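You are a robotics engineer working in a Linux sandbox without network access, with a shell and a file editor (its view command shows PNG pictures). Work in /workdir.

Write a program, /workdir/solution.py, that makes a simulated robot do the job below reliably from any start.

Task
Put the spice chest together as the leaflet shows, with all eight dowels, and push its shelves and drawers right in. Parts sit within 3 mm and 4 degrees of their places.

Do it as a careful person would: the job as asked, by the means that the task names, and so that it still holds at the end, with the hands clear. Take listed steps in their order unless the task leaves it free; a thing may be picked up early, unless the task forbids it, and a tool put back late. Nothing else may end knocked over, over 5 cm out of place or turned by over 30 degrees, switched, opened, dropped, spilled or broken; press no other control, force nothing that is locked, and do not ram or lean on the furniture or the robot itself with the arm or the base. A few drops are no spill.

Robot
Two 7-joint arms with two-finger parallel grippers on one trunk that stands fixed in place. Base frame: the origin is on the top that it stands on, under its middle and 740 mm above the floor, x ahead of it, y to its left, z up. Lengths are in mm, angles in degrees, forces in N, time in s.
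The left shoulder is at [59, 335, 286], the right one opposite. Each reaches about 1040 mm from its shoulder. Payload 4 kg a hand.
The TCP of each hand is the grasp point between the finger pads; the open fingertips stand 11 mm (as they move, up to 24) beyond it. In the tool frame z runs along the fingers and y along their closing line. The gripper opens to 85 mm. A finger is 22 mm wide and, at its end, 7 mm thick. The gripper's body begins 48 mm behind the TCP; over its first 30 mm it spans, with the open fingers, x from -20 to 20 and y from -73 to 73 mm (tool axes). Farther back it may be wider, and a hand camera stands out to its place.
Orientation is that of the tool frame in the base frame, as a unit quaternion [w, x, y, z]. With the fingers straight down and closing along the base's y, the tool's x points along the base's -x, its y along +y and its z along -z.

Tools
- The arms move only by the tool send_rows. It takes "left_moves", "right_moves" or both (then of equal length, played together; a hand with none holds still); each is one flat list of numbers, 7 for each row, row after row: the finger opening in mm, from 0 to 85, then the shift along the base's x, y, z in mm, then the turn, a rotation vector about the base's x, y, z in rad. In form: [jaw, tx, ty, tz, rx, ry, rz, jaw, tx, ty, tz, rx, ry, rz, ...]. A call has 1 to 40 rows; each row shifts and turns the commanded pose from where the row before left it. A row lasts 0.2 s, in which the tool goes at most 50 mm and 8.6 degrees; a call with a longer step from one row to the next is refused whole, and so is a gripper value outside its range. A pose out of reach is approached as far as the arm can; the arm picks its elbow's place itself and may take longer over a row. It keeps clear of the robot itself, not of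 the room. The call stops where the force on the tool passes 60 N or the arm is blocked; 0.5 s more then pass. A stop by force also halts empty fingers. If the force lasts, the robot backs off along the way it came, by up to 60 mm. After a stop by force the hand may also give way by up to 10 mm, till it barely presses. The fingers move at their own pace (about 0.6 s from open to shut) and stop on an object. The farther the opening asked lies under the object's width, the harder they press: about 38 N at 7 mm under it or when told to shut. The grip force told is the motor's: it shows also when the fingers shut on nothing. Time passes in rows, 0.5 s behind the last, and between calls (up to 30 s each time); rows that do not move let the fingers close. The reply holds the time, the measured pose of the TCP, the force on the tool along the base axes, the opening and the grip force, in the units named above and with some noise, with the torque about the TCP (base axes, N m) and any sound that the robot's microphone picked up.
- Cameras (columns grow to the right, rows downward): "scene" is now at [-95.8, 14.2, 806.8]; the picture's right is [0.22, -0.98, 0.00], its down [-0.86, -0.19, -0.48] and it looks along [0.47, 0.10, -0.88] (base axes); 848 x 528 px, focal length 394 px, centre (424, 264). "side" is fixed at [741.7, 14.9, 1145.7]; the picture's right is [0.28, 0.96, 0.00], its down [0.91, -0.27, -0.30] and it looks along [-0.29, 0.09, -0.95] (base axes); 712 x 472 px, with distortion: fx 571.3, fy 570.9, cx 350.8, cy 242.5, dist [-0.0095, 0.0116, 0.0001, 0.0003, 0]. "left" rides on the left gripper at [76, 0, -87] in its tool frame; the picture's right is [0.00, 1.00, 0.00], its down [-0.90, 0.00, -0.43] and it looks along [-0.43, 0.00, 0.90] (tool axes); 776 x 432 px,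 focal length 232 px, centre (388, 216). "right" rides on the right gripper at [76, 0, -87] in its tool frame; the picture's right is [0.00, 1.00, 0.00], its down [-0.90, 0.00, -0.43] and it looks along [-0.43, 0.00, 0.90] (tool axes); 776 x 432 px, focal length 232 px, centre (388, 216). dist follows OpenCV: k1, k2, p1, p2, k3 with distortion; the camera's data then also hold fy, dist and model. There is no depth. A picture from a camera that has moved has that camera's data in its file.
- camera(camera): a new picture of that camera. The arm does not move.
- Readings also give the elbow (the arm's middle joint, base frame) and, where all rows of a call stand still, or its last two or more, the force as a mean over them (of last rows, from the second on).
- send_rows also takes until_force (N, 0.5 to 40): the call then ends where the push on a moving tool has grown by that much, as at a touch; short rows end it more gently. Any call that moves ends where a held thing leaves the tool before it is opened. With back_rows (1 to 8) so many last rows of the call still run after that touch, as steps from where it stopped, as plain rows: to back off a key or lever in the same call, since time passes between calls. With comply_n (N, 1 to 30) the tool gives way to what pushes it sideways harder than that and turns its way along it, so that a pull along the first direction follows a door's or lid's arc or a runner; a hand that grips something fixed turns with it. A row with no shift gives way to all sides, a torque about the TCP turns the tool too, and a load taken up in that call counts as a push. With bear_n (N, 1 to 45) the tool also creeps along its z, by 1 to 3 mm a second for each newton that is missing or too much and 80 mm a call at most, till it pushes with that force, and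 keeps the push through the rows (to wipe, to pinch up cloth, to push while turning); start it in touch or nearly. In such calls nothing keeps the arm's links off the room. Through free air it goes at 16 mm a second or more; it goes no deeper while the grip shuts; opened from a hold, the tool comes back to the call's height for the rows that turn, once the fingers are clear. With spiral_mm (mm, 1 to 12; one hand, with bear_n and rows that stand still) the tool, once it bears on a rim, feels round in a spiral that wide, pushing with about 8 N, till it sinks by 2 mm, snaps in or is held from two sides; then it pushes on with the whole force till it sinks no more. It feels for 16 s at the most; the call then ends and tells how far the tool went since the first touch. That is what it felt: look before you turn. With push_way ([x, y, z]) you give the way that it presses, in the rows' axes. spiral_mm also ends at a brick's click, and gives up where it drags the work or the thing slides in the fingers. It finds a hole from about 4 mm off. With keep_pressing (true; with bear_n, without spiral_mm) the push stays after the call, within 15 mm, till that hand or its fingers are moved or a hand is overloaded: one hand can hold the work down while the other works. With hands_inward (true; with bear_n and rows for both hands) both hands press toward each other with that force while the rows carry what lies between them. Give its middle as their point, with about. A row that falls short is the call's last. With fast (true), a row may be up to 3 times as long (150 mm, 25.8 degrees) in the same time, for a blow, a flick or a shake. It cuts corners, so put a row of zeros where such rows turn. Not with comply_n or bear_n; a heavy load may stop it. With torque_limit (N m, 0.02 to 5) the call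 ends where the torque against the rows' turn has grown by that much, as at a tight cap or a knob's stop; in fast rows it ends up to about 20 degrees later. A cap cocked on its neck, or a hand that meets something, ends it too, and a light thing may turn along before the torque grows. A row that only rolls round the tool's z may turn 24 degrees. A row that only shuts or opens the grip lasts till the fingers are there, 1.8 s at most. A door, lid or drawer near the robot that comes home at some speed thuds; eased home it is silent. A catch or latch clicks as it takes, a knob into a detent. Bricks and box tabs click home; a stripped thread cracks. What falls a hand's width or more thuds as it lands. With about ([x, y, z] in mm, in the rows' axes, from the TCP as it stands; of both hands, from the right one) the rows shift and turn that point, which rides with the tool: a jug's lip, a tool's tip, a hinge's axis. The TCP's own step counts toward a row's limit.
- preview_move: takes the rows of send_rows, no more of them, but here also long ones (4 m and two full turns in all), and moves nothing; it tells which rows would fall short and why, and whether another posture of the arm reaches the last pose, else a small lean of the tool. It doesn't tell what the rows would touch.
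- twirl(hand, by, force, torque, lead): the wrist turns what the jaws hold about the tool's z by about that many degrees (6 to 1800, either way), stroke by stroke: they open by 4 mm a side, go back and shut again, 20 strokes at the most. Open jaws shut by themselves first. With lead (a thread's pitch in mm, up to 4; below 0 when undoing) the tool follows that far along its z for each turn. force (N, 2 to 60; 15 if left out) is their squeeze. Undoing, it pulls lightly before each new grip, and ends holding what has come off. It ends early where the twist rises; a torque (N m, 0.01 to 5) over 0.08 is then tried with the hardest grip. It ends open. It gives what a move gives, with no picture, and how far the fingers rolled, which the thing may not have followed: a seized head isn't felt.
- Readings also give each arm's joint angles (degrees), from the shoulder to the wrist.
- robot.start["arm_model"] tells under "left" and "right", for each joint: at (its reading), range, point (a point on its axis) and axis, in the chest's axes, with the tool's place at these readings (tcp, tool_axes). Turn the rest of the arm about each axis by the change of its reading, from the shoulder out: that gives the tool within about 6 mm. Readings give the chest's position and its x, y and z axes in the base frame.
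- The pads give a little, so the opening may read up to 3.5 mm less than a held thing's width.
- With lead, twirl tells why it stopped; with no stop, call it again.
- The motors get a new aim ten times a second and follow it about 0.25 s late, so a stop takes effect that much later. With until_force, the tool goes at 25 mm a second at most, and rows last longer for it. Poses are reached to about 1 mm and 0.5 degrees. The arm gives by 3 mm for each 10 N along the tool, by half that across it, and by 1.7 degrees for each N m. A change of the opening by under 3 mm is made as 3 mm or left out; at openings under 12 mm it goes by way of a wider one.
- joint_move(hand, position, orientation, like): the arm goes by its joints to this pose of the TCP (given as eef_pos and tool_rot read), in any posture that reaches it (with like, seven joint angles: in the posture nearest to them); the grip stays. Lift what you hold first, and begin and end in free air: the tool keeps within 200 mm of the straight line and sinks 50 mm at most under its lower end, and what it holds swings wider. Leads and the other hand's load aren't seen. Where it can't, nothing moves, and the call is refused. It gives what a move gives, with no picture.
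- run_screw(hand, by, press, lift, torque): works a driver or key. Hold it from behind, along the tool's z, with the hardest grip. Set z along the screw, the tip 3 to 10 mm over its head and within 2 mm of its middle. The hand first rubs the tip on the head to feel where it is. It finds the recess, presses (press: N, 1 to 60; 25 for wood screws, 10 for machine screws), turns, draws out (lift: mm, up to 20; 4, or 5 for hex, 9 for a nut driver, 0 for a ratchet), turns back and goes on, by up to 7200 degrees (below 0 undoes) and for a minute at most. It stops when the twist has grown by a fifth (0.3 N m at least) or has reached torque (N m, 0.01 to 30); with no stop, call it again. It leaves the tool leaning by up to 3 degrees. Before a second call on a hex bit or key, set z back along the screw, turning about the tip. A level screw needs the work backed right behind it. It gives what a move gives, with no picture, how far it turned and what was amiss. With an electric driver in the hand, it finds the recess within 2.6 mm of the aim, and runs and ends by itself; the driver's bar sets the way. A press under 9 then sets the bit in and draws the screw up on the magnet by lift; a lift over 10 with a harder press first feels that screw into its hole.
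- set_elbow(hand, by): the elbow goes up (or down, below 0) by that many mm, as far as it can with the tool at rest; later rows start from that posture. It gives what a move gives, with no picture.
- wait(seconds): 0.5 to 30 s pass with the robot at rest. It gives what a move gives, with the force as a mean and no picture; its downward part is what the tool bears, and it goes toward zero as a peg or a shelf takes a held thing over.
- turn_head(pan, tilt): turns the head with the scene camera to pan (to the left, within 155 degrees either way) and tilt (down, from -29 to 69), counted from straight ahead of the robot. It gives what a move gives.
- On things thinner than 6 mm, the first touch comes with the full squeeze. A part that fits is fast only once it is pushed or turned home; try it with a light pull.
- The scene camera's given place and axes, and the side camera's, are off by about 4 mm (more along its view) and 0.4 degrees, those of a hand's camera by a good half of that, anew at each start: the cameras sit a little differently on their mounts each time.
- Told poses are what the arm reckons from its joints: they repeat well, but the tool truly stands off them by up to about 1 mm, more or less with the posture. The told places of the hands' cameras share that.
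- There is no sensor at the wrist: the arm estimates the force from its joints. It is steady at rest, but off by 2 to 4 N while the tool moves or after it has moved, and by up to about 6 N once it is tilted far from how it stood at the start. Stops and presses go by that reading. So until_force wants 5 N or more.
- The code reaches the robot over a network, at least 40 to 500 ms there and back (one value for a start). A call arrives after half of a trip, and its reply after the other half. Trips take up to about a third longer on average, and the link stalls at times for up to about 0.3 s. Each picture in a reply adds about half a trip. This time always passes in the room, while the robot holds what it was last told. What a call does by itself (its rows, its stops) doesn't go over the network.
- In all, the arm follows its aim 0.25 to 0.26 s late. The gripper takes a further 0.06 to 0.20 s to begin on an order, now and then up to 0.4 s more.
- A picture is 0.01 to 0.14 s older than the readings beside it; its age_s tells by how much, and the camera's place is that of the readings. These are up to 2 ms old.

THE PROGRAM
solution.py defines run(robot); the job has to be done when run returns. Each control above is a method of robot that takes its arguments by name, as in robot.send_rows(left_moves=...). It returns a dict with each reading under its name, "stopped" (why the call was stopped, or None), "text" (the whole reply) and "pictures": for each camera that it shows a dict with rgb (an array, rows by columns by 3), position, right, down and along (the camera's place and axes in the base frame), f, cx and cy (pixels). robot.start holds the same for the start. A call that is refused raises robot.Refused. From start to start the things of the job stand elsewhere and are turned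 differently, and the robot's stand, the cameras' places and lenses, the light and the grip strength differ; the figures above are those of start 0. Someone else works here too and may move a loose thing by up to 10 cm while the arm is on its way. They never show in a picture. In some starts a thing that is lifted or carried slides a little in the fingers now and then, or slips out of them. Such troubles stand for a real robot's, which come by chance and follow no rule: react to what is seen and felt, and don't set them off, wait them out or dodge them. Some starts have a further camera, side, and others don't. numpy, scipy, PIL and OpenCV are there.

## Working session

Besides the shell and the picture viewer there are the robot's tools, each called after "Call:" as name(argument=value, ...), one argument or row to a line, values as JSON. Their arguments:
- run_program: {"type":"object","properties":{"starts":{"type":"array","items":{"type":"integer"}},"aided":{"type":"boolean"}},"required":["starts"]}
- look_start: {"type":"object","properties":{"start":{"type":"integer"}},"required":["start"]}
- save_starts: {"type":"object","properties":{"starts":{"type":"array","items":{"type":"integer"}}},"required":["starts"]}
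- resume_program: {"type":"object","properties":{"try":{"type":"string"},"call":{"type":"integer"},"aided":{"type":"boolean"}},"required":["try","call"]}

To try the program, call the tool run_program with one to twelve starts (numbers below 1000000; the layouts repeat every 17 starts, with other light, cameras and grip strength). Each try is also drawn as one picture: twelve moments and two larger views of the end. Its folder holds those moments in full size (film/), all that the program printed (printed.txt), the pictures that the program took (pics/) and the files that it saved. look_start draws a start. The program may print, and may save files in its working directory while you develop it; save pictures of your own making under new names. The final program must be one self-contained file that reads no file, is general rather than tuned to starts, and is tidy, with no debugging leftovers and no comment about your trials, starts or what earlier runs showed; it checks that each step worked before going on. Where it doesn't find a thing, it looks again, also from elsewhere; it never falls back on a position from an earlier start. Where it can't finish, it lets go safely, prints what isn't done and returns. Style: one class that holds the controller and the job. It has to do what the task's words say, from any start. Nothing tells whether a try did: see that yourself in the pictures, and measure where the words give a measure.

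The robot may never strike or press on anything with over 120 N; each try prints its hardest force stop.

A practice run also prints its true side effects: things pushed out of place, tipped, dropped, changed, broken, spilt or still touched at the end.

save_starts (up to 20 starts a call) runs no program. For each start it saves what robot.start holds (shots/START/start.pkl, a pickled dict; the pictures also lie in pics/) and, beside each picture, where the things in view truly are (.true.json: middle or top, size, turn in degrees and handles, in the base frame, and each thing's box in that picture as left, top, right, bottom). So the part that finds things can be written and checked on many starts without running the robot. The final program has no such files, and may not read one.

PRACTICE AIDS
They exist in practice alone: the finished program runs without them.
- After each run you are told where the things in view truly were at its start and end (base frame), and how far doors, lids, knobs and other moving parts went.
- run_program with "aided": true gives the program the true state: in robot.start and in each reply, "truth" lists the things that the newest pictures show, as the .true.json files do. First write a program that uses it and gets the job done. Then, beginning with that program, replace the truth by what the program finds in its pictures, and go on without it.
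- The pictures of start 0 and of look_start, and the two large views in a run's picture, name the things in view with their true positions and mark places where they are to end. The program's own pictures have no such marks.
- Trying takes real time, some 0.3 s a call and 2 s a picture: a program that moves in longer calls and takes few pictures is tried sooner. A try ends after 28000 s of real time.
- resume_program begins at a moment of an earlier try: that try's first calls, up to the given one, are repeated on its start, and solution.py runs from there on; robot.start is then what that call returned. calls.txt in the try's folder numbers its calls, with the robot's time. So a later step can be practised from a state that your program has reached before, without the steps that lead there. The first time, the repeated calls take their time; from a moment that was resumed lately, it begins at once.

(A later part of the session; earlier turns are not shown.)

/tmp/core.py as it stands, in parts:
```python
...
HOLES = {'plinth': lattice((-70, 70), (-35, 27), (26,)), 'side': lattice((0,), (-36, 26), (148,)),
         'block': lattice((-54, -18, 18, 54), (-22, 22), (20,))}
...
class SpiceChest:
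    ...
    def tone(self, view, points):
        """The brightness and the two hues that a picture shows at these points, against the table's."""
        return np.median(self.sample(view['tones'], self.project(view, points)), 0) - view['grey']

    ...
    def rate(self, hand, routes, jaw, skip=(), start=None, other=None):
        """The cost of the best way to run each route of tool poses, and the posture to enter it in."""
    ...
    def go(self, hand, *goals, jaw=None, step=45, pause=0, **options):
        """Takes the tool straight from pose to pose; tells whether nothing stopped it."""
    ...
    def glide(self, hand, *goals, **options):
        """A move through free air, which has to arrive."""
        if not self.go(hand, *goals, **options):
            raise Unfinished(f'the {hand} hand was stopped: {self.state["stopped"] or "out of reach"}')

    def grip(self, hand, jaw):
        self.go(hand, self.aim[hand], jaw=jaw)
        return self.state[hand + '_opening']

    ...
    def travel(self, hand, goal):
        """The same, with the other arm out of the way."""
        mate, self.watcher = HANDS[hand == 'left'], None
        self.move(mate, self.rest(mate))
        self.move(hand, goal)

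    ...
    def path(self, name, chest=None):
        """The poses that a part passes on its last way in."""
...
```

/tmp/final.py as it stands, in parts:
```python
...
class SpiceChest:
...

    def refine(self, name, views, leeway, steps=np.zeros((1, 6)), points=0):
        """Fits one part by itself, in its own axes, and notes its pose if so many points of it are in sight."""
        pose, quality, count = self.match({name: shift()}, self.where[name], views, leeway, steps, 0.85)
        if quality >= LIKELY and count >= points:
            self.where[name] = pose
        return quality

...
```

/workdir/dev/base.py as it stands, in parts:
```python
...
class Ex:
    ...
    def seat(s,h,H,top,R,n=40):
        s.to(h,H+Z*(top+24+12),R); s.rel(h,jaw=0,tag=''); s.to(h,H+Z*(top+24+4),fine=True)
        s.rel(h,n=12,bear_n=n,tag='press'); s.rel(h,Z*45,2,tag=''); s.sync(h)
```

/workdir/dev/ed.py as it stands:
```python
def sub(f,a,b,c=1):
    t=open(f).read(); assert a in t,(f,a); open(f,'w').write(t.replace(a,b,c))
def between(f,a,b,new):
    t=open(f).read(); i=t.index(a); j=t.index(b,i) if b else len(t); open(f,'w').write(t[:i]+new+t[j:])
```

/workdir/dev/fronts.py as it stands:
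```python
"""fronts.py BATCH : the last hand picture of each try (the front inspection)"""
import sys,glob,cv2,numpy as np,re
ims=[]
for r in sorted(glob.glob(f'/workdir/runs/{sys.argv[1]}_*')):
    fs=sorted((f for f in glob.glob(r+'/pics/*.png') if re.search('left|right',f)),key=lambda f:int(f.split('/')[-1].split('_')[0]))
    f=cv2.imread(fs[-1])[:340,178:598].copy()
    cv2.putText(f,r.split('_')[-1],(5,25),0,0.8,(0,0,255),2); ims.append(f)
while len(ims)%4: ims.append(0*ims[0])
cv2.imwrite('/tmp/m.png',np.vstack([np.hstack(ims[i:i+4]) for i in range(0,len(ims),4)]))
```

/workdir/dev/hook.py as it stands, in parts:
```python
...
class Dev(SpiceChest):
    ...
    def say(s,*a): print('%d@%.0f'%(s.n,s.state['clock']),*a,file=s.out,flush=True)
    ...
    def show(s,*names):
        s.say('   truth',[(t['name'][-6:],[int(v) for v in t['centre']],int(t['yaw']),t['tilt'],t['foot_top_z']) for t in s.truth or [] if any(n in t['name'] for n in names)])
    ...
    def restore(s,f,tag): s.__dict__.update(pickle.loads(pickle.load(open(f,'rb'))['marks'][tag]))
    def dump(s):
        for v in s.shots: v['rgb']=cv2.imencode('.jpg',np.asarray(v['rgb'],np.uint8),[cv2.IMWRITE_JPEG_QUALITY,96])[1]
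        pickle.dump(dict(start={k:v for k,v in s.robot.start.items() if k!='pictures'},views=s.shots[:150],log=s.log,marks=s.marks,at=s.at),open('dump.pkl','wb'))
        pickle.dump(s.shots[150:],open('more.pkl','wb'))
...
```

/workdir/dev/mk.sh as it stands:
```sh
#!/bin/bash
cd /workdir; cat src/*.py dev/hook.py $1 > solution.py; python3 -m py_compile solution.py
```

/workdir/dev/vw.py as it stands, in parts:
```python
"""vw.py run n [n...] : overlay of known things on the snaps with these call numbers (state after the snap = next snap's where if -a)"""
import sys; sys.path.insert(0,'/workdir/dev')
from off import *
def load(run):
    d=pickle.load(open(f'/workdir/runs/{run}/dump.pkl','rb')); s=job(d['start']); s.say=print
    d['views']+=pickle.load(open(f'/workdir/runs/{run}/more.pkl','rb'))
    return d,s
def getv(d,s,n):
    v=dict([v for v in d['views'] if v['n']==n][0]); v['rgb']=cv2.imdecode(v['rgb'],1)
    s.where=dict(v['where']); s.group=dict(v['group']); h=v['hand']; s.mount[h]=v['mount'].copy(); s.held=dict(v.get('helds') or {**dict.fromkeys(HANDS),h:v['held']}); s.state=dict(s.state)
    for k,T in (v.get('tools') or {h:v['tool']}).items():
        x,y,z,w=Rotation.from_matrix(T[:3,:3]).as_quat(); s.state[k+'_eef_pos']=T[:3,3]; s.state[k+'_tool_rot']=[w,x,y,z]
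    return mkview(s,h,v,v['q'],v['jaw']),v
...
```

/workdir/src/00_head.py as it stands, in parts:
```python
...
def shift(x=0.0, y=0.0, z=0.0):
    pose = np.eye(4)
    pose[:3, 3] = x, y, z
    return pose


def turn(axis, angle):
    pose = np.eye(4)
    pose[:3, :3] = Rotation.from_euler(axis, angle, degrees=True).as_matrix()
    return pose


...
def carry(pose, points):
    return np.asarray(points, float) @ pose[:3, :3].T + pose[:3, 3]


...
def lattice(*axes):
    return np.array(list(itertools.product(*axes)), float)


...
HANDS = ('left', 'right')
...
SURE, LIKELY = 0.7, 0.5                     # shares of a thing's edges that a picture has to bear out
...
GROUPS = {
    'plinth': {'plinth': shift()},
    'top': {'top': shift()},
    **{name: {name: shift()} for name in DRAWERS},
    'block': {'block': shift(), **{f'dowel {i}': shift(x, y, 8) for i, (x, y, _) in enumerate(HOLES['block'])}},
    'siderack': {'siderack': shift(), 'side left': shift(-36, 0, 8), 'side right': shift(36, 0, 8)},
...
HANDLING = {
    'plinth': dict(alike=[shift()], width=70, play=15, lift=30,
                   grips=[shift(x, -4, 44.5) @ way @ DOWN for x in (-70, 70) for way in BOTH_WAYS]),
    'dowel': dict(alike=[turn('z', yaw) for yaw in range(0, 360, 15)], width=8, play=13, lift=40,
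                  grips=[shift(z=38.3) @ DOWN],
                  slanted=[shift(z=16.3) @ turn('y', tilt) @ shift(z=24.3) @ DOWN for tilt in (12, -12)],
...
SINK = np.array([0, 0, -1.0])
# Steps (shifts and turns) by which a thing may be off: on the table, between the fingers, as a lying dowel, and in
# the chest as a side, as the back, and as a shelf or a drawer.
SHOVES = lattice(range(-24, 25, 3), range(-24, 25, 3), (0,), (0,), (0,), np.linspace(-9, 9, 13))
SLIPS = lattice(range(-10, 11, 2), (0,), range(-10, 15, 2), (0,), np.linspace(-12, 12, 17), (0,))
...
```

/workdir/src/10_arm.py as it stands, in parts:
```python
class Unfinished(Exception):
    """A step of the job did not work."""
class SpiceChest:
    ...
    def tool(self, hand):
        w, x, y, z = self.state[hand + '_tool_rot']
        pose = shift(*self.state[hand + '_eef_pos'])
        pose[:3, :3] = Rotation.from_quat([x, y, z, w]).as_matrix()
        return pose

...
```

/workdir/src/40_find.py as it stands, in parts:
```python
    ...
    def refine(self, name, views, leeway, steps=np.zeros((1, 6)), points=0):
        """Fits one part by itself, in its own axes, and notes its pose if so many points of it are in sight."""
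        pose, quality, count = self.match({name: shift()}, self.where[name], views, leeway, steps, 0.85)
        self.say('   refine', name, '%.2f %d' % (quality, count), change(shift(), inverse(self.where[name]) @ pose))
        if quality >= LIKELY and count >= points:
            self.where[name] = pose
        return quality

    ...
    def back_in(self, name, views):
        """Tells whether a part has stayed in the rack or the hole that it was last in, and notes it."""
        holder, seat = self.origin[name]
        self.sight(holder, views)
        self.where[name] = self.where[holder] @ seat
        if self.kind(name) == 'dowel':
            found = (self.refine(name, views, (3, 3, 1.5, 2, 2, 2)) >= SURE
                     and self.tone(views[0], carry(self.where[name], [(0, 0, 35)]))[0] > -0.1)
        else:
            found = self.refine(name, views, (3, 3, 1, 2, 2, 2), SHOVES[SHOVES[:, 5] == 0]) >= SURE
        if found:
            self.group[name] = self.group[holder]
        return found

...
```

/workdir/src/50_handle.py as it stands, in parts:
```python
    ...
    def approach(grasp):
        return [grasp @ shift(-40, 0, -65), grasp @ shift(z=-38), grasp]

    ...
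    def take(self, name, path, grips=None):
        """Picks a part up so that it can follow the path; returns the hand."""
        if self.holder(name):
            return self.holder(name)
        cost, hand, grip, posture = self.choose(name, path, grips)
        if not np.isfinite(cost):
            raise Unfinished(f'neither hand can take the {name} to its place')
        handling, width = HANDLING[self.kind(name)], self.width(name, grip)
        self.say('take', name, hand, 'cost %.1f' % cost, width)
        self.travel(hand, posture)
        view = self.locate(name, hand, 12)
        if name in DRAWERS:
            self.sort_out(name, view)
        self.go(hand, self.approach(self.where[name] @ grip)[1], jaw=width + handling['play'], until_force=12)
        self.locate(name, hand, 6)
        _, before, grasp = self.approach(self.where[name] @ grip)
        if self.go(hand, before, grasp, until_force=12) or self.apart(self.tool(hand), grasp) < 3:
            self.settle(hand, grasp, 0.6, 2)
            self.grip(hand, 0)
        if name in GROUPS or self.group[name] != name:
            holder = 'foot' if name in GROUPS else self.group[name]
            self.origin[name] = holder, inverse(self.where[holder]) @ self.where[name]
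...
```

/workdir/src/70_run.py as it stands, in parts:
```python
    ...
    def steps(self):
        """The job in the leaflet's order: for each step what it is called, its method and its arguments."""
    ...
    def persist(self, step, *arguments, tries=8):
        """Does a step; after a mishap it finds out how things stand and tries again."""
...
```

```bash
cd /workdir && cat > /tmp/e.py <<'E'
import sys; sys.path.insert(0,'dev')
from ed import *
sub('src/00_head.py',"""# Steps (shifts and turns) by which a thing may be off: on the table, between the fingers, as a lying dowel, and in
# the chest as a side, as the back, and as a shelf or a drawer.""","""# Steps (shifts and turns) by which a thing may be off: on the table, between the fingers, as a lying dowel, as a
# dowel in its hole, and in the chest as a side, as the back, and as a shelf or a drawer.""")
sub('src/00_head.py',"LEANS = ","TILTS = lattice((0,), (0,), (3, 6, 9), range(-36, 37, 4), range(-36, 37, 4), (0,))\nLEANS = ")
sub('src/40_find.py',"""            found = (self.refine(name, views, (3, 3, 1.5, 2, 2, 2)) >= SURE
                     and self.tone(views[0], carry(self.where[name], [(0, 0, 35)]))[0] > -0.1)
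""","""            found = (self.refine(name, views, (3, 3, 1.5, 2, 2, 2), TILTS) >= SURE
                     and self.tone(views[0], carry(self.where[name], [(0, 0, 35)]))[0] > -0.1)
            if found and self.where[name][2, 2] < 0.99:
                self.straighten(name, self.where[holder] @ seat)
                raise Unfinished(f'the {name} stood askew in its hole')
""")
open('src/50_handle.py','a').write('''
    def straighten(self, name, seat):
        """Pinches a dowel that leans in its hole upright and lets go, so that it drops to its seat."""
        x, y, _ = self.where[name][:3, 2]
        frame, options = shift(*seat[:3, 3]) @ turn('z', math.degrees(math.atan2(y, x)) + 90), []
        routes = [self.approach(frame @ turn('z', half + yaw) @ HANDLING['dowel']['grips'][0])
                  for half, yaw in lattice((0, 180), (0, 10, -10))]
        jaw = 18 + 70 * math.hypot(x, y)
        for hand in HANDS:
            cost, postures = self.rate(hand, routes, jaw, [name])
            options.append((cost.min(), hand, routes[cost.argmin()], postures[cost.argmin()]))
        cost, hand, (_, before, grasp), posture = min(options, key=lambda option: option[0])
        self.say('straighten', name, hand, cost, jaw)
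        if np.isfinite(cost):
            self.travel(hand, posture)
            self.grip(hand, jaw)
            if self.go(hand, before, grasp, until_force=12):
                self.grip(hand, 0)
            self.grip(hand, 20)
            self.glide(hand, before)
''')
E
python3 /tmp/e.py; cat > /tmp/body_lean.py <<'E'
def body(s):
    s.restore('/workdir/runs/053_start112/dump.pkl','dowel 3 of the plinth'); s.aim={h:s.tool(h) for h in HANDS}
    n='dowel 6'; s.origin[n]='block',GROUPS['block'][n]; s.group[n]=n; s.astray.add(n)
    s.persist(*s.steps()[6][1:],tries=4); s.show('dowel')
E
dev/mk.sh /tmp/body_lean.py
```

```text
(no output)
```

Call:
resume_program(
  try="052_start112",
  call=173,
  aided=true,
)

```text
start 112: the program ran to its end; ended at 359 s after 63 calls; force stops 0; side effects: none; picture: runs/054_start112/film.png
truly, at the start (base frame, mm): chest plinth middle [435.0, 93.0, 13.0], turned 40.0 degrees; chest side middle [229.0, -8.0, 82.0], turned 50.0 degrees; chest side middle [275.0, 47.0, 82.0], turned -130.0 degrees; chest back middle [116.0, -203.0, 82.0], turned 70.0 degrees; chest shelf middle [229.0, -243.0, 62.0], turned 70.0 degrees; chest shelf middle [175.0, -224.0, 62.0], turned 70.0 degrees; fluted dowel middle [355.0, -195.0, 26.0], turned 34.0 degrees; fluted dowel middle [385.0, -175.0, 26.0], turned 34.0 degrees; fluted dowel middle [415.0, -155.0, 26.0], turned 34.0 degrees; fluted dowel middle [444.0, -134.0, 26.0], turned 34.0 degrees; fluted dowel middle [330.0, -159.0, 26.0], turned 34.0 degrees; fluted dowel middle [360.0, -139.0, 26.0], turned 34.0 degrees; fluted dowel middle [390.0, -118.0, 26.0], turned 34.0 degrees; fluted dowel middle [420.0, -98.0, 26.0], turned 34.0 degrees; chest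 top middle [701.0, 416.0, 27.0], turned 49.0 degrees; spice drawer middle [835.0, 285.0, 21.0], turned 18.0 degrees
truly, at the end (base frame, mm): chest plinth middle [436.0, 93.0, 13.0], turned 40.0 degrees; chest side middle [229.0, -8.0, 82.0], turned 50.0 degrees; chest side middle [275.0, 47.0, 82.0], turned -130.0 degrees; chest back middle [116.0, -203.0, 82.0], turned 70.0 degrees; chest shelf middle [229.0, -243.0, 62.0], turned 70.0 degrees; chest shelf middle [175.0, -224.0, 62.0], turned 70.0 degrees; fluted dowel middle [404.0, 21.0, 28.0], turned 23.0 degrees; fluted dowel middle [364.0, 69.0, 28.0], turned 55.0 degrees; fluted dowel middle [512.0, 111.0, 27.0], turned 85.0 degrees; fluted dowel middle [472.0, 159.0, 27.0], turned 45.0 degrees; fluted dowel middle [330.0, -158.0, 26.0], turned 34.0 degrees; fluted dowel middle [359.0, -138.0, 26.0], turned 34.0 degrees; fluted dowel middle [389.0, -118.0, 26.0], turned 34.0 degrees; fluted dowel middle [419.0, -98.0, 26.0], turned 34.0 degrees; chest top middle [701.0, 416.0, 27.0], turned 49.0 degrees; spice drawer middle [835.0, 285.0, 21.0], turned 18.0 degrees
Trying again after 303 s: the dowel 6 stood askew in its hole.
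```

```bash
cd /workdir && cp keep/final_v1.py solution.py; head -30 runs/054_start112/log.txt | cut -c1-160
```

```text
173@288    sight block right 0.92 711 [-0.34  0.55 -0.22 -0.13]
173@288    refine dowel 6 0.93 85 [  0.86   0.81   8.86  16.9  -16.56   0.08]
173@288 straighten dowel 6 left 2.089359828174719 46.09599823808141
180@303 MISHAP the dowel 6 stood askew in its hole
180@303 MARK mishap 180
189@316    sight block right 0.90 712 [-0.1  -0.02 -0.05  0.  ]
189@316    refine dowel 6 0.92 50 [ 0.24  0.01 -0.18  0.86 -0.34  0.02]
189@316 take dowel 6 left cost 12.1 8
192@324    sight dowel 6 left 0.98 240 [ 0.19 -0.04 -0.49 -0.06]
192@324    refine dowel 6 0.90 21 [-0.26 -0.14 -0.06  0.02 -0.02 -0.  ]
194@327    sight dowel 6 left 0.95 203 [-0.02  0.53 -0.21 -0.01]
194@327    refine dowel 6 1.00 18 [ 0.06 -0.04 -0.03  0.02  0.07 -0.  ]
201@336    HELD off dowel 6 [ 0.1  0.9 -0.5] yaw 5 tilt 1
202@336    sight plinth left 0.89 150 [ 0.3  -0.19  0.15 -0.08]
202@336    register scene 0.90 178 [ 0.3  -0.43  0.37  0.01 -0.   -0.02]
211@344       6.8/2 7.1/9 8.7/12 10.0/16 10.1/1 side [-0.6  0.5] [-1. -1.]
211@344    depth 7.042271613324743
226@358       4.9/8 5.1/12 5.8/17 8.0/19 11.3/19 15.0/21 15.1/28 15.2/32 15.2/37 15.3/43 14.7/3 side [-0.  -0.5] [-2.  0.]
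226@358    stands out -1.341090883374891
227@359    truth [(' dowel', [404, 21, 28], 23, 0, [10.0, 45.0]), (' dowel', [364, 69, 28], 55, 0, [10.0, 45.0]), (' dowel', [512, 111, 27], 85, 1, [10.0, 45.0]
```

```bash
cd /workdir && cat > /tmp/e.py <<'E'
import sys; sys.path.insert(0,'dev')
from ed import *
sub('src/40_find.py',"""                self.straighten(name, self.where[holder] @ seat)
                raise Unfinished(f'the {name} stood askew in its hole')
""","""                if self.straighten(name, self.where[holder] @ seat):
                    raise Unfinished(f'the {name} stood askew in its hole')
                found = False
""")
sub('src/50_handle.py','''"""Pinches a dowel that leans in its hole upright and lets go, so that it drops to its seat."""''',
'''"""Pinches a dowel that leans in its hole upright and lets it drop to its seat; tells whether it was felt."""''')
between('src/50_handle.py',"        if np.isfinite(cost):\n            self.travel(hand, posture)\n            self.grip(hand, jaw)",None,
"""        if not np.isfinite(cost):
            return False
        self.travel(hand, posture)
        self.grip(hand, jaw)
        felt = not self.go(hand, before, grasp, until_force=12) or self.grip(hand, 0) > 4
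        self.grip(hand, 20)
        self.glide(hand, before)
        return felt
""")
E
python3 /tmp/e.py; tail -22 src/50_handle.py; cat > /tmp/a.py <<'E'
import sys; sys.path.insert(0,'/workdir/dev')
from vw import *
np.set_printoptions(precision=1,suppress=True,linewidth=200)
d,s=load('054_start112'); s.__dict__.update(pickle.loads(d['marks']['mishap 180'])); s.say=lambda *a:0
ns=[(v['n'],v['hand']) for v in d['views']]; print(ns)
for last in (173,189):
    k=[n for n,_ in ns].index(last)
    Vs=[getv(d,s,n)[0] for n,_ in ns[k-2:k+1]][::-1]
    for name in ('dowel 0','dowel 2','dowel 4','dowel 1','dowel 3','dowel 5','dowel 7'):
        kept=s.where[name]; s.where[name]=s.where['block']@GROUPS['block'][name]
        q=s.refine(name,Vs,(3,3,1.5,2,2,2),TILTS)
        print(last,name,'%.2f tone %.2f up %.3f'%(q,s.tone(Vs[0],carry(s.where[name],[(0,0,35)]))[0],s.where[name][2,2])); s.where[name]=kept
    name='dowel 6'; kept=s.where[name]; s.where[name]=s.where['plinth']@shift(*HOLES['plinth'][3])@shift(z=-4)
    q=s.refine(name,Vs,(3,3,1.5,2,2,2),TILTS); print('plinth hole %.2f %.3f'%(q,s.where[name][2,2])); s.where[name]=kept
E
python3 /tmp/a.py
```

```text
        self.release(hand, name if name in GROUPS else holder)

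    def straighten(self, name, seat):
        """Pinches a dowel that leans in its hole upright and lets it drop to its seat; tells whether it was felt."""
        x, y, _ = self.where[name][:3, 2]
        frame, options = shift(*seat[:3, 3]) @ turn('z', math.degrees(math.atan2(y, x)) + 90), []
        routes = [self.approach(frame @ turn('z', half + yaw) @ HANDLING['dowel']['grips'][0])
                  for half, yaw in lattice((0, 180), (0, 10, -10))]
        jaw = 18 + 70 * math.hypot(x, y)
        for hand in HANDS:
            cost, postures = self.rate(hand, routes, jaw, [name])
            options.append((cost.min(), hand, routes[cost.argmin()], postures[cost.argmin()]))
        cost, hand, (_, before, grasp), posture = min(options, key=lambda option: option[0])
        self.say('straighten', name, hand, cost, jaw)
        if not np.isfinite(cost):
            return False
        self.travel(hand, posture)
        self.grip(hand, jaw)
        felt = not self.go(hand, before, grasp, until_force=12) or self.grip(hand, 0) > 4
        self.grip(hand, 20)
        self.glide(hand, before)
        return felt
[(165, 'scene'), (166, 'scene'), (169, 'left'), (173, 'right'), (181, 'scene'), (182, 'scene'), (185, 'left'), (189, 'right'), (192, 'left'), (194, 'left'), (201, 'left'), (202, 'scene')]
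173 dowel 0 0.42 tone -0.19 up 1.000
173 dowel 2 0.42 tone -0.21 up 1.000
173 dowel 4 0.51 tone -0.22 up 1.000
173 dowel 1 0.88 tone 0.44 up 1.000
173 dowel 3 1.00 tone 0.48 up 1.000
173 dowel 5 0.96 tone 0.41 up 1.000
173 dowel 7 0.97 tone 0.54 up 1.000
plinth hole 0.63 0.795
189 dowel 0 0.41 tone -0.22 up 1.000
189 dowel 2 0.48 tone -0.25 up 1.000
189 dowel 4 0.56 tone -0.41 up 0.989
189 dowel 1 0.86 tone 0.45 up 1.000
189 dowel 3 0.93 tone 0.35 up 1.000
189 dowel 5 0.94 tone 0.40 up 1.000
189 dowel 7 0.92 tone 0.48 up 1.000
plinth hole 1.00 0.855
```

```bash
cd /workdir && cat > /tmp/e.py <<'E'
import sys; sys.path.insert(0,'dev')
from ed import *
sub('src/40_find.py',"""            found = (self.refine(name, views, (3, 3, 1.5, 2, 2, 2), TILTS) >= SURE
""","""            found = (self.refine(name, views, (3, 3, 1.5, 2, 2, 2), TILTS if holder == 'block' else STILL) >= SURE
""")
sub('src/40_find.py',"steps=np.zeros((1, 6)), points=0","steps=STILL, points=0")
sub('src/00_head.py',"""may be off: on the table, between the fingers, as a lying dowel, as a
# dowel in its hole, and in""","""may be off: not at all, on the table, between the fingers, as a lying
# dowel, as a dowel in the block, and in""")
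sub('src/00_head.py',"SHOVES = ","STILL = np.zeros((1, 6))\nSHOVES = ")
E
python3 /tmp/e.py; python3 dev/final.py; cp solution.py keep/final_v2.py; diff keep/final_v1.py keep/final_v2.py | grep -c '^[<>]'; python3 -c "import solution"
```

```text
2042 lines
34
```

Call:
run_program(
  starts=[115,116,117,118,119,120,121,122,123,129],
)

```text
start 115: the program ran to its end; ended at 1134 s after 836 calls; force stops 0; side effects: none; picture: runs/055_start115/film.png
truly, at the start (base frame, mm): chest plinth middle [504.0, -18.0, 13.0], turned 39.0 degrees; chest side middle [302.0, 50.0, 82.0], turned 30.0 degrees; chest side middle [364.0, 86.0, 82.0], turned -150.0 degrees; chest back middle [91.0, -59.0, 82.0], turned 70.0 degrees; chest shelf middle [203.0, -101.0, 62.0], turned 70.0 degrees; chest shelf middle [149.0, -81.0, 62.0], turned 70.0 degrees; fluted dowel middle [306.0, -209.0, 26.0], turned 54.0 degrees; fluted dowel middle [327.0, -180.0, 26.0], turned 54.0 degrees; fluted dowel middle [348.0, -151.0, 26.0], turned 54.0 degrees; fluted dowel middle [369.0, -122.0, 26.0], turned 54.0 degrees; fluted dowel middle [270.0, -184.0, 26.0], turned 54.0 degrees; fluted dowel middle [291.0, -154.0, 26.0], turned 54.0 degrees; fluted dowel middle [312.0, -125.0, 26.0], turned 54.0 degrees; fluted dowel middle [334.0, -96.0, 26.0], turned 54.0 degrees; chest top middle [756.0, 406.0, 27.0], turned -142.0 degrees; spice drawer middle [851.0, 260.0, 21.0], turned 65.0 degrees
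truly, at the end (base frame, mm): chest plinth middle [525.0, 11.0, 13.0], turned -13.0 degrees; chest side middle [457.0, 27.0, 100.0], turned -13.0 degrees; chest side middle [594.0, -4.0, 100.0], turned 168.0 degrees; chest back middle [537.0, 62.0, 100.0], turned 167.0 degrees; chest shelf middle [524.0, 6.0, 74.0], turned -13.0 degrees; chest shelf middle [524.0, 6.0, 126.0], turned -13.0 degrees; chest top middle [525.0, 11.0, 201.0], turned -13.0 degrees; spice drawer middle [522.0, -3.0, 47.0], turned -12.0 degrees; spice drawer middle [522.0, -3.0, 99.0], turned -11.0 degrees; spice drawer middle [522.0, -3.0, 151.0], turned -12.0 degrees; spice chest leaflet middle [456.0, 436.0, 133.0], turned 45.0 degrees
The spice chest is put together.

start 116: the program ran to its end; ended at 1261 s after 857 calls; force stops 0; side effects: none; picture: runs/055_start116/film.png
truly, at the start (base frame, mm): chest plinth middle [441.0, 73.0, 13.0], turned -47.0 degrees; chest side middle [232.0, -42.0, 82.0], turned 53.0 degrees; chest side middle [275.0, 16.0, 82.0], turned -127.0 degrees; chest back middle [159.0, -169.0, 82.0], turned 36.0 degrees; chest shelf middle [231.0, -266.0, 62.0], turned 36.0 degrees; chest shelf middle [196.0, -219.0, 62.0], turned 36.0 degrees; fluted dowel middle [428.0, -208.0, 26.0], turned 57.0 degrees; fluted dowel middle [448.0, -178.0, 26.0], turned 57.0 degrees; fluted dowel middle [467.0, -148.0, 26.0], turned 57.0 degrees; fluted dowel middle [487.0, -118.0, 26.0], turned 57.0 degrees; fluted dowel middle [391.0, -184.0, 26.0], turned 57.0 degrees; fluted dowel middle [411.0, -154.0, 26.0], turned 57.0 degrees; fluted dowel middle [431.0, -124.0, 26.0], turned 57.0 degrees; fluted dowel middle [451.0, -94.0,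 26.0], turned 57.0 degrees; chest top middle [656.0, 371.0, 27.0], turned 144.0 degrees; spice drawer middle [817.0, 247.0, 21.0], turned 53.0 degrees
truly, at the end (base frame, mm): chest plinth middle [510.0, 34.0, 13.0], turned 4.0 degrees; chest side middle [439.0, 31.0, 100.0], turned 3.0 degrees; chest side middle [580.0, 41.0, 100.0], turned -176.0 degrees; chest back middle [507.0, 87.0, 100.0], turned 4.0 degrees; chest shelf middle [510.0, 30.0, 74.0], turned 4.0 degrees; chest shelf middle [510.0, 30.0, 126.0], turned -176.0 degrees; chest top middle [510.0, 35.0, 201.0], turned 4.0 degrees; spice drawer middle [511.0, 20.0, 47.0], turned 5.0 degrees; spice drawer middle [510.0, 21.0, 99.0], turned 4.0 degrees; spice drawer middle [511.0, 20.0, 151.0], turned 5.0 degrees; spice chest leaflet middle [468.0, 479.0, 133.0], turned 45.0 degrees
The spice chest is put together.

start 117: the program ran to its end; ended at 1143 s after 813 calls; force stops 0; side effects: none; picture: runs/055_start117/film.png
truly, at the start (base frame, mm): chest plinth middle [488.0, 68.0, 13.0], turned 132.0 degrees; chest side middle [244.0, 3.0, 82.0], turned 13.0 degrees; chest side middle [314.0, 19.0, 82.0], turned -167.0 degrees; chest back middle [87.0, -58.0, 82.0], turned 48.0 degrees; chest shelf middle [176.0, -138.0, 62.0], turned 48.0 degrees; chest shelf middle [133.0, -99.0, 62.0], turned 48.0 degrees; fluted dowel middle [366.0, -209.0, 26.0], turned 62.0 degrees; fluted dowel middle [383.0, -177.0, 26.0], turned 62.0 degrees; fluted dowel middle [400.0, -146.0, 26.0], turned 62.0 degrees; fluted dowel middle [417.0, -114.0, 26.0], turned 62.0 degrees; fluted dowel middle [327.0, -188.0, 26.0], turned 62.0 degrees; fluted dowel middle [344.0,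 -156.0, 26.0], turned 62.0 degrees; fluted dowel middle [362.0, -125.0, 26.0], turned 62.0 degrees; fluted dowel middle [379.0, -93.0, 26.0], turned 62.0 degrees; chest top middle [732.0, 453.0, 27.0], turned -122.0 degrees; spice drawer middle [829.0, 272.0, 21.0], turned -124.0 degrees
truly, at the end (base frame, mm): chest plinth middle [448.0, 87.0, 13.0], turned 12.0 degrees; chest side middle [379.0, 74.0, 100.0], turned 12.0 degrees; chest side middle [516.0, 104.0, 100.0], turned -167.0 degrees; chest back middle [436.0, 139.0, 100.0], turned -167.0 degrees; chest shelf middle [448.0, 83.0, 74.0], turned 13.0 degrees; chest shelf middle [449.0, 84.0, 126.0], turned -167.0 degrees; fluted dowel middle [387.0, 38.0, 28.0], turned -47.0 degrees; fluted dowel middle [373.0, 99.0, 28.0], turned -32.0 degrees; fluted dowel middle [524.0, 68.0, 28.0], turned -45.0 degrees; fluted dowel middle [510.0, 129.0, 28.0], turned -21.0 degrees; fluted dowel middle [386.0, 38.0, 169.0], turned 57.0 degrees; fluted dowel middle [373.0, 99.0, 169.0], turned 57.0 degrees; fluted dowel middle [524.0, 69.0, 169.0], turned 102.0 degrees; fluted dowel middle [510.0, 129.0, 169.0], turned 117.0 degrees; chest top middle [448.0, 88.0, 201.0], turned 12.0 degrees; spice drawer middle [451.0, 74.0, 47.0], turned 13.0 degrees
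Trying again after 833 s: the top has slipped out of the fingers.
The spice chest is put together.

start 118: the program ran to its end; ended at 1075 s after 804 calls; force stops 0; side effects: none; picture: runs/055_start118/film.png
truly, at the start (base frame, mm): chest plinth middle [445.0, 107.0, 13.0], turned 140.0 degrees; chest side middle [246.0, 17.0, 82.0], turned 25.0 degrees; chest side middle [311.0, 48.0, 82.0], turned -155.0 degrees; chest back middle [174.0, -183.0, 82.0], turned 39.0 degrees; chest shelf middle [250.0, -276.0, 62.0], turned 39.0 degrees; chest shelf middle [213.0, -231.0, 62.0], turned 39.0 degrees; fluted dowel middle [373.0, -172.0, 26.0], turned 47.0 degrees; fluted dowel middle [397.0, -145.0, 26.0], turned 47.0 degrees; fluted dowel middle [422.0, -119.0, 26.0], turned 47.0 degrees; fluted dowel middle [446.0, -93.0, 26.0], turned 47.0 degrees; fluted dowel middle [341.0, -142.0, 26.0], turned 47.0 degrees; fluted dowel middle [365.0, -116.0, 26.0], turned 47.0 degrees; fluted dowel middle [389.0, -89.0, 26.0], turned 47.0 degrees; fluted dowel middle [414.0, -63.0, 26.0], turned 47.0 degrees; chest top middle [668.0, 407.0, 27.0], turned 47.0 degrees; spice drawer middle [808.0, 329.0, 21.0], turned 127.0 degrees
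truly, at the end (base frame, mm): chest plinth middle [532.0, 24.0, 13.0], turned -8.0 degrees; chest side middle [463.0, 35.0, 100.0], turned -9.0 degrees; chest side middle [602.0, 15.0, 100.0], turned 172.0 degrees; chest back middle [539.0, 76.0, 100.0], turned 172.0 degrees; chest shelf middle [532.0, 20.0, 74.0], turned -8.0 degrees; chest shelf middle [531.0, 20.0, 126.0], turned -8.0 degrees; chest top middle [532.0, 24.0, 201.0], turned -8.0 degrees; spice drawer middle [530.0, 11.0, 47.0], turned -8.0 degrees; spice drawer middle [530.0, 11.0, 99.0], turned -8.0 degrees; spice drawer middle [530.0, 11.0, 151.0], turned -7.0 degrees; spice chest leaflet middle [403.0, 485.0, 133.0], turned 35.0 degrees; panel rack middle [213.0, -230.0, 14.0], turned 39.0 degrees
The spice chest is put together.

start 119: the program ran to its end; ended at 1201 s after 791 calls; force stops 0; side effects: none; picture: runs/055_start119/film.png
truly, at the start (base frame, mm): chest plinth middle [436.0, 34.0, 13.0], turned 133.0 degrees; chest side middle [113.0, 129.0, 82.0], turned 21.0 degrees; chest side middle [180.0, 154.0, 82.0], turned -159.0 degrees; chest back middle [65.0, -83.0, 82.0], turned 41.0 degrees; chest shelf middle [143.0, -174.0, 62.0], turned 41.0 degrees; chest shelf middle [105.0, -130.0, 62.0], turned 41.0 degrees; fluted dowel middle [268.0, -116.0, 26.0], turned 55.0 degrees; fluted dowel middle [289.0, -87.0, 26.0], turned 55.0 degrees; fluted dowel middle [309.0, -58.0, 26.0], turned 55.0 degrees; fluted dowel middle [330.0, -28.0, 26.0], turned 55.0 degrees; fluted dowel middle [232.0, -91.0, 26.0], turned 55.0 degrees; fluted dowel middle [253.0, -61.0, 26.0], turned 55.0 degrees; fluted dowel middle [274.0, -32.0, 26.0], turned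 55.0 degrees; fluted dowel middle [294.0, -3.0, 26.0], turned 55.0 degrees; chest top middle [625.0, 491.0, 27.0], turned -135.0 degrees; spice drawer middle [707.0, 328.0, 21.0], turned 95.0 degrees
truly, at the end (base frame, mm): chest plinth middle [405.0, 106.0, 13.0], turned 23.0 degrees; chest side middle [339.0, 80.0, 100.0], turned 22.0 degrees; chest side middle [468.0, 134.0, 100.0], turned -157.0 degrees; chest back middle [384.0, 154.0, 100.0], turned 23.0 degrees; chest shelf middle [406.0, 102.0, 74.0], turned -157.0 degrees; chest shelf middle [406.0, 101.0, 126.0], turned -157.0 degrees; fluted dowel middle [353.0, 46.0, 28.0], turned -11.0 degrees; fluted dowel middle [330.0, 104.0, 28.0], turned -24.0 degrees; fluted dowel middle [482.0, 100.0, 28.0], turned -8.0 degrees; fluted dowel middle [353.0, 46.0, 170.0], turned 97.0 degrees; fluted dowel middle [329.0, 104.0, 169.0], turned 68.0 degrees; fluted dowel middle [458.0, 157.0, 169.0], turned 114.0 degrees; chest top middle [404.0, 106.0, 201.0], turned 23.0 degrees; spice drawer middle [410.0, 93.0, 47.0], turned 23.0 degrees; spice drawer middle [410.0, 93.0, 99.0], turned 23.0 degrees; spice drawer middle [410.0, 93.0, 151.0], turned 23.0 degrees
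Trying again after 1021 s: the drawer green has been moved.
Trying again after 1024 s: the drawer green has been moved.
The spice chest is put together.

start 120: the program ran to its end; ended at 1066 s after 776 calls; force stops 0; side effects: none; picture: runs/055_start120/film.png
truly, at the start (base frame, mm): chest plinth middle [413.0, 121.0, 13.0], turned 66.0 degrees; chest side middle [265.0, -74.0, 82.0], turned 40.0 degrees; chest side middle [320.0, -27.0, 82.0], turned -140.0 degrees; chest back middle [131.0, -182.0, 82.0], turned 44.0 degrees; chest shelf middle [214.0, -268.0, 62.0], turned 44.0 degrees; chest shelf middle [174.0, -226.0, 62.0], turned 44.0 degrees; fluted dowel middle [423.0, -183.0, 26.0], turned 53.0 degrees; fluted dowel middle [445.0, -154.0, 26.0], turned 53.0 degrees; fluted dowel middle [467.0, -125.0, 26.0], turned 53.0 degrees; fluted dowel middle [488.0, -96.0, 26.0], turned 53.0 degrees; fluted dowel middle [388.0, -156.0, 26.0], turned 53.0 degrees; fluted dowel middle [410.0, -127.0, 26.0], turned 53.0 degrees; fluted dowel middle [431.0, -99.0, 26.0], turned 53.0 degrees; fluted dowel middle [453.0, -70.0, 26.0], turned 53.0 degrees; chest top middle [684.0, 416.0, 27.0], turned 61.0 degrees; spice drawer middle [786.0, 210.0, 21.0], turned -57.0 degrees
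truly, at the end (base frame, mm): chest plinth middle [214.0, 161.0, 13.0], turned 81.0 degrees; chest side middle [203.0, 92.0, 100.0], turned 81.0 degrees; chest side middle [224.0, 230.0, 100.0], turned -98.0 degrees; chest back middle [162.0, 169.0, 100.0], turned -99.0 degrees; chest shelf middle [219.0, 160.0, 74.0], turned -99.0 degrees; chest shelf middle [219.0, 161.0, 126.0], turned 81.0 degrees; chest top middle [214.0, 161.0, 201.0], turned 81.0 degrees; spice drawer middle [228.0, 158.0, 47.0], turned 80.0 degrees; spice drawer middle [228.0, 158.0, 99.0], turned 81.0 degrees; spice drawer middle [228.0, 159.0, 151.0], turned 81.0 degrees; spice chest leaflet middle [467.0, 506.0, 133.0], turned 45.0 degrees
The spice chest is put together.

start 121: the program ran to its end; ended at 1166 s after 781 calls; force stops 0; side effects: none; picture: runs/055_start121/film.png
truly, at the start (base frame, mm): chest plinth middle [426.0, 67.0, 13.0], turned -129.0 degrees; chest side middle [148.0, 29.0, 82.0], turned 46.0 degrees; chest side middle [199.0, 81.0, 82.0], turned -134.0 degrees; chest back middle [99.0, -102.0, 82.0], turned 26.0 degrees; chest shelf middle [151.0, -210.0, 62.0], turned 26.0 degrees; chest shelf middle [126.0, -158.0, 62.0], turned 26.0 degrees; fluted dowel middle [428.0, -159.0, 26.0], turned 47.0 degrees; fluted dowel middle [453.0, -133.0, 26.0], turned 47.0 degrees; fluted dowel middle [477.0, -106.0, 26.0], turned 47.0 degrees; fluted dowel middle [502.0, -80.0, 26.0], turned 47.0 degrees; fluted dowel middle [396.0, -129.0, 26.0], turned 47.0 degrees; fluted dowel middle [420.0, -103.0, 26.0], turned 47.0 degrees; fluted dowel middle [445.0, -76.0, 26.0], turned 47.0 degrees; fluted dowel middle [469.0, -50.0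, 26.0], turned 47.0 degrees; chest top middle [699.0, 469.0, 27.0], turned -121.0 degrees; spice drawer middle [781.0, 291.0, 21.0], turned 123.0 degrees
truly, at the end (base frame, mm): chest plinth middle [299.0, -56.0, 13.0], turned 46.0 degrees; chest side middle [250.0, -106.0, 100.0], turned 46.0 degrees; chest side middle [346.0, -5.0, 100.0], turned -133.0 degrees; chest back middle [261.0, -20.0, 100.0], turned 47.0 degrees; chest shelf middle [302.0, -59.0, 74.0], turned -134.0 degrees; chest shelf middle [302.0, -59.0, 126.0], turned -134.0 degrees; fluted dowel middle [276.0, -131.0, 28.0], turned -89.0 degrees; fluted dowel middle [231.0, -88.0, 28.0], turned -148.0 degrees; fluted dowel middle [373.0, -30.0, 28.0], turned -100.0 degrees; fluted dowel middle [328.0, 13.0, 28.0], turned -134.0 degrees; fluted dowel middle [276.0, -131.0, 170.0], turned 31.0 degrees; fluted dowel middle [231.0, -88.0, 169.0], turned 91.0 degrees; fluted dowel middle [373.0, -29.0, 169.0], turned 47.0 degrees; fluted dowel middle [327.0, 13.0, 169.0], turned 47.0 degrees; chest top middle [299.0, -56.0, 201.0], turned 47.0 degrees; spice drawer middle [309.0, -66.0, 47.0], turned 45.0 degrees
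The spice chest is put together.

start 122: the program ran to its end; ended at 1272 s after 795 calls; force stops 0; side effects: none; picture: runs/055_start122/film.png
truly, at the start (base frame, mm): chest plinth middle [421.0, 104.0, 13.0], turned -38.0 degrees; chest side middle [241.0, -47.0, 82.0], turned 44.0 degrees; chest side middle [293.0, 3.0, 82.0], turned -136.0 degrees; chest back middle [60.0, -145.0, 82.0], turned 73.0 degrees; chest shelf middle [174.0, -179.0, 62.0], turned 73.0 degrees; chest shelf middle [119.0, -163.0, 62.0], turned 73.0 degrees; fluted dowel middle [306.0, -240.0, 26.0], turned 40.0 degrees; fluted dowel middle [333.0, -217.0, 26.0], turned 40.0 degrees; fluted dowel middle [361.0, -194.0, 26.0], turned 40.0 degrees; fluted dowel middle [388.0, -171.0, 26.0], turned 40.0 degrees; fluted dowel middle [277.0, -207.0, 26.0], turned 40.0 degrees; fluted dowel middle [305.0, -184.0, 26.0], turned 40.0 degrees; fluted dowel middle [333.0, -160.0, 26.0], turned 40.0 degrees; fluted dowel middle [360.0, -137.0, 26.0], turned 40.0 degrees; chest top middle [660.0, 399.0, 27.0], turned 33.0 degrees; spice drawer middle [896.0, 361.0, 21.0], turned 98.0 degrees
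truly, at the end (base frame, mm): chest plinth middle [480.0, 15.0, 13.0], turned -10.0 degrees; chest side middle [411.0, 29.0, 100.0], turned -11.0 degrees; chest side middle [549.0, 4.0, 100.0], turned 170.0 degrees; chest back middle [489.0, 67.0, 100.0], turned 170.0 degrees; chest shelf middle [479.0, 11.0, 74.0], turned -10.0 degrees; chest shelf middle [479.0, 11.0, 126.0], turned -10.0 degrees; chest top middle [480.0, 15.0, 201.0], turned -10.0 degrees; spice drawer middle [477.0, 3.0, 47.0], turned -10.0 degrees; spice drawer middle [477.0, 2.0, 99.0], turned -10.0 degrees; spice drawer middle [477.0, 1.0, 151.0], turned -9.0 degrees; spice chest leaflet middle [371.0, 472.0, 133.0], turned 49.0 degrees; dowel block middle [331.0, -187.0, 10.0], turned 40.0 degrees
Trying again after 575 s: the shelf 0 has slipped out of the fingers.
Trying again after 577 s: the right arm was stopped: stopped (right hand): the held thing left the tool; the commanded pose is now the measured one.
The spice chest is put together.

start 123: the program ran to its end; ended at 1119 s after 785 calls; force stops 0; side effects: none; picture: runs/055_start123/film.png
truly, at the start (base frame, mm): chest plinth middle [454.0, 77.0, 13.0], turned 117.0 degrees; chest side middle [231.0, -35.0, 82.0], turned 41.0 degrees; chest side middle [286.0, 12.0, 82.0], turned -139.0 degrees; chest back middle [140.0, -142.0, 82.0], turned 43.0 degrees; chest shelf middle [222.0, -230.0, 62.0], turned 43.0 degrees; chest shelf middle [182.0, -187.0, 62.0], turned 43.0 degrees; fluted dowel middle [357.0, -185.0, 26.0], turned 54.0 degrees; fluted dowel middle [378.0, -156.0, 26.0], turned 54.0 degrees; fluted dowel middle [399.0, -127.0, 26.0], turned 54.0 degrees; fluted dowel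 middle [420.0, -98.0, 26.0], turned 54.0 degrees; fluted dowel middle [322.0, -160.0, 26.0], turned 54.0 degrees; fluted dowel middle [343.0, -130.0, 26.0], turned 54.0 degrees; fluted dowel middle [364.0, -101.0, 26.0], turned 54.0 degrees; fluted dowel middle [385.0, -72.0, 26.0], turned 54.0 degrees; chest top middle [666.0, 382.0, 27.0], turned 49.0 degrees; spice drawer middle [816.0, 272.0, 21.0], turned 34.0 degrees
truly, at the end (base frame, mm): chest plinth middle [463.0, 73.0, 13.0], turned 0.0 degrees; chest side middle [393.0, 73.0, 100.0], turned 0.0 degrees; chest side middle [533.0, 74.0, 100.0], turned -179.0 degrees; chest back middle [463.0, 125.0, 100.0], turned -180.0 degrees; chest shelf middle [463.0, 68.0, 74.0], turned 0.0 degrees; chest shelf middle [463.0, 68.0, 126.0], turned 0.0 degrees; fluted dowel middle [394.0, 37.0, 28.0], turned -13.0 degrees; fluted dowel middle [393.0, 99.0, 28.0], turned -30.0 degrees; fluted dowel middle [534.0, 38.0, 28.0], turned -11.0 degrees; fluted dowel middle [533.0, 100.0, 28.0], turned -13.0 degrees; fluted dowel middle [393.0, 38.0, 169.0], turned 60.0 degrees; fluted dowel middle [393.0, 99.0, 169.0], turned 104.0 degrees; fluted dowel middle [534.0, 38.0, 169.0], turned 91.0 degrees; fluted dowel middle [533.0, 100.0, 169.0], turned 60.0 degrees; chest top middle [464.0, 73.0, 201.0], turned 0.0 degrees; spice drawer middle [464.0, 58.0, 47.0], turned 1.0 degrees
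The spice chest is put together.

start 129: the program ran to its end; ended at 1089 s after 791 calls; force stops 0; side effects: none; picture: runs/055_start129/film.png
truly, at the start (base frame, mm): chest plinth middle [435.0, 93.0, 13.0], turned 40.0 degrees; chest side middle [229.0, -8.0, 82.0], turned 50.0 degrees; chest side middle [275.0, 47.0, 82.0], turned -130.0 degrees; chest back middle [116.0, -203.0, 82.0], turned 70.0 degrees; chest shelf middle [229.0, -243.0, 62.0], turned 70.0 degrees; chest shelf middle [175.0, -224.0, 62.0], turned 70.0 degrees; fluted dowel middle [355.0, -195.0, 26.0], turned 34.0 degrees; fluted dowel middle [385.0, -175.0, 26.0], turned 34.0 degrees; fluted dowel middle [415.0, -155.0, 26.0], turned 34.0 degrees; fluted dowel middle [444.0, -134.0, 26.0], turned 34.0 degrees; fluted dowel middle [330.0, -159.0, 26.0], turned 34.0 degrees; fluted dowel middle [360.0, -139.0, 26.0], turned 34.0 degrees; fluted dowel middle [390.0, -118.0, 26.0], turned 34.0 degrees; fluted dowel middle [420.0, -98.0, 26.0], turned 34.0 degrees; chest top middle [701.0, 416.0, 27.0], turned 49.0 degrees; spice drawer middle [835.0, 285.0, 21.0], turned 18.0 degrees
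truly, at the end (base frame, mm): chest plinth middle [286.0, 213.0, 13.0], turned 56.0 degrees; chest side middle [245.0, 155.0, 100.0], turned 55.0 degrees; chest side middle [324.0, 271.0, 100.0], turned -124.0 degrees; chest back middle [242.0, 242.0, 100.0], turned -124.0 degrees; chest shelf middle [290.0, 210.0, 74.0], turned -124.0 degrees; chest shelf middle [289.0, 210.0, 126.0], turned -124.0 degrees; fluted dowel middle [275.0, 135.0, 28.0], turned 101.0 degrees; fluted dowel middle [224.0, 170.0, 28.0], turned 116.0 degrees; fluted dowel middle [354.0, 251.0, 28.0], turned 99.0 degrees; fluted dowel middle [303.0, 286.0, 28.0], turned 56.0 degrees; fluted dowel middle [275.0, 135.0, 170.0], turned 10.0 degrees; fluted dowel middle [224.0, 170.0, 170.0], turned -4.0 degrees; fluted dowel middle [354.0, 251.0, 169.0], turned 116.0 degrees; fluted dowel middle [303.0, 286.0, 169.0], turned 56.0 degrees; chest top middle [286.0, 213.0, 201.0], turned 56.0 degrees; spice drawer middle [297.0, 204.0, 47.0], turned 54.0 degrees
Trying again after 971 s: the drawer red is not where it was.
The spice chest is put together.
```

```bash
cd /workdir && python3 dev/fronts.py 055 && cmp solution.py keep/final_v2.py && cmp solution.py runs/055_start129/solution.py && echo same; grep -n "^class \|^def run\|^import\|^from" solution.py; grep -n -i "truth\|open(\|pickle\|debug\|trial\|print(" solution.py; grep -c "#" solution.py; grep -h "#" solution.py | grep -v -- "-----" | sed 's/.*#/#/' | cut -c1-125
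```

```text
same
6:import functools
7:import itertools
8:import math
10:import cv2
11:import numpy as np
12:from scipy import fft, sparse
13:from scipy.spatial.transform import Rotation
180:class Unfinished(Exception):
184:class SpiceChest:
2041:def run(robot):
2011:                print(f'Trying again after {self.state["clock"]:.0f} s: {mishap}.')
2035:            print('The spice chest is put together.')
2037:            print(f'Stopped: {mishap}. Not done: {", ".join(step[0] for step in steps)}.')
39
# fingers down, closing along y
# of each joint, N m per rad
# what the tool gives besides, mm per N
# radius of the balls that stand for the finger pads
# of the shelves' edges
# a hand camera's place in the tool frame
# shares of a thing's edges that a picture has to bear out
# Each kind of thing as boxes (x0, x1, y0, y1, z0, z1).
# no arm is to reach round behind it
# of the holes for the dowels
# from the bottom up, as in the leaflet
# of their fronts against the bare wood
# What stands together at the start: each member's pose in the frame of its group.
# Each part's place in the chest, whose frame is the plinth's.
# How each kind of part is handled: the poses in which it looks the same, the tool's poses on it, the width that
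# the fingers close on, their play before that, and how far it is lifted to be free. The interim grips serve to
# move a part to a better spot.
# For what slides in: the middle of its leading edge, with z along its way, the length of that way, how much of it
# is done in the grip, its half width and that of its opening, and how far out it may seem to be when it is in.
# where to press
# Steps (shifts and turns) by which a thing may be off: not at all, on the table, between the fingers, as a lying
# dowel, as a dowel in the block, and in the chest as a side, as the back, and as a shelf or a drawer.
# heights of the tops that a dowel may fall onto
# a dowel that has fallen over
# the plinth's pairs of dowels that have begun to turn in the grip
# Rows are read to 0.1 mm; rounding their sums keeps the errors of many short rows from adding up.
# its dowels hide its holes
# the two cameras need not agree well before they are checked
# beside the drawers' knobs
# it is looked for in this hole first
```

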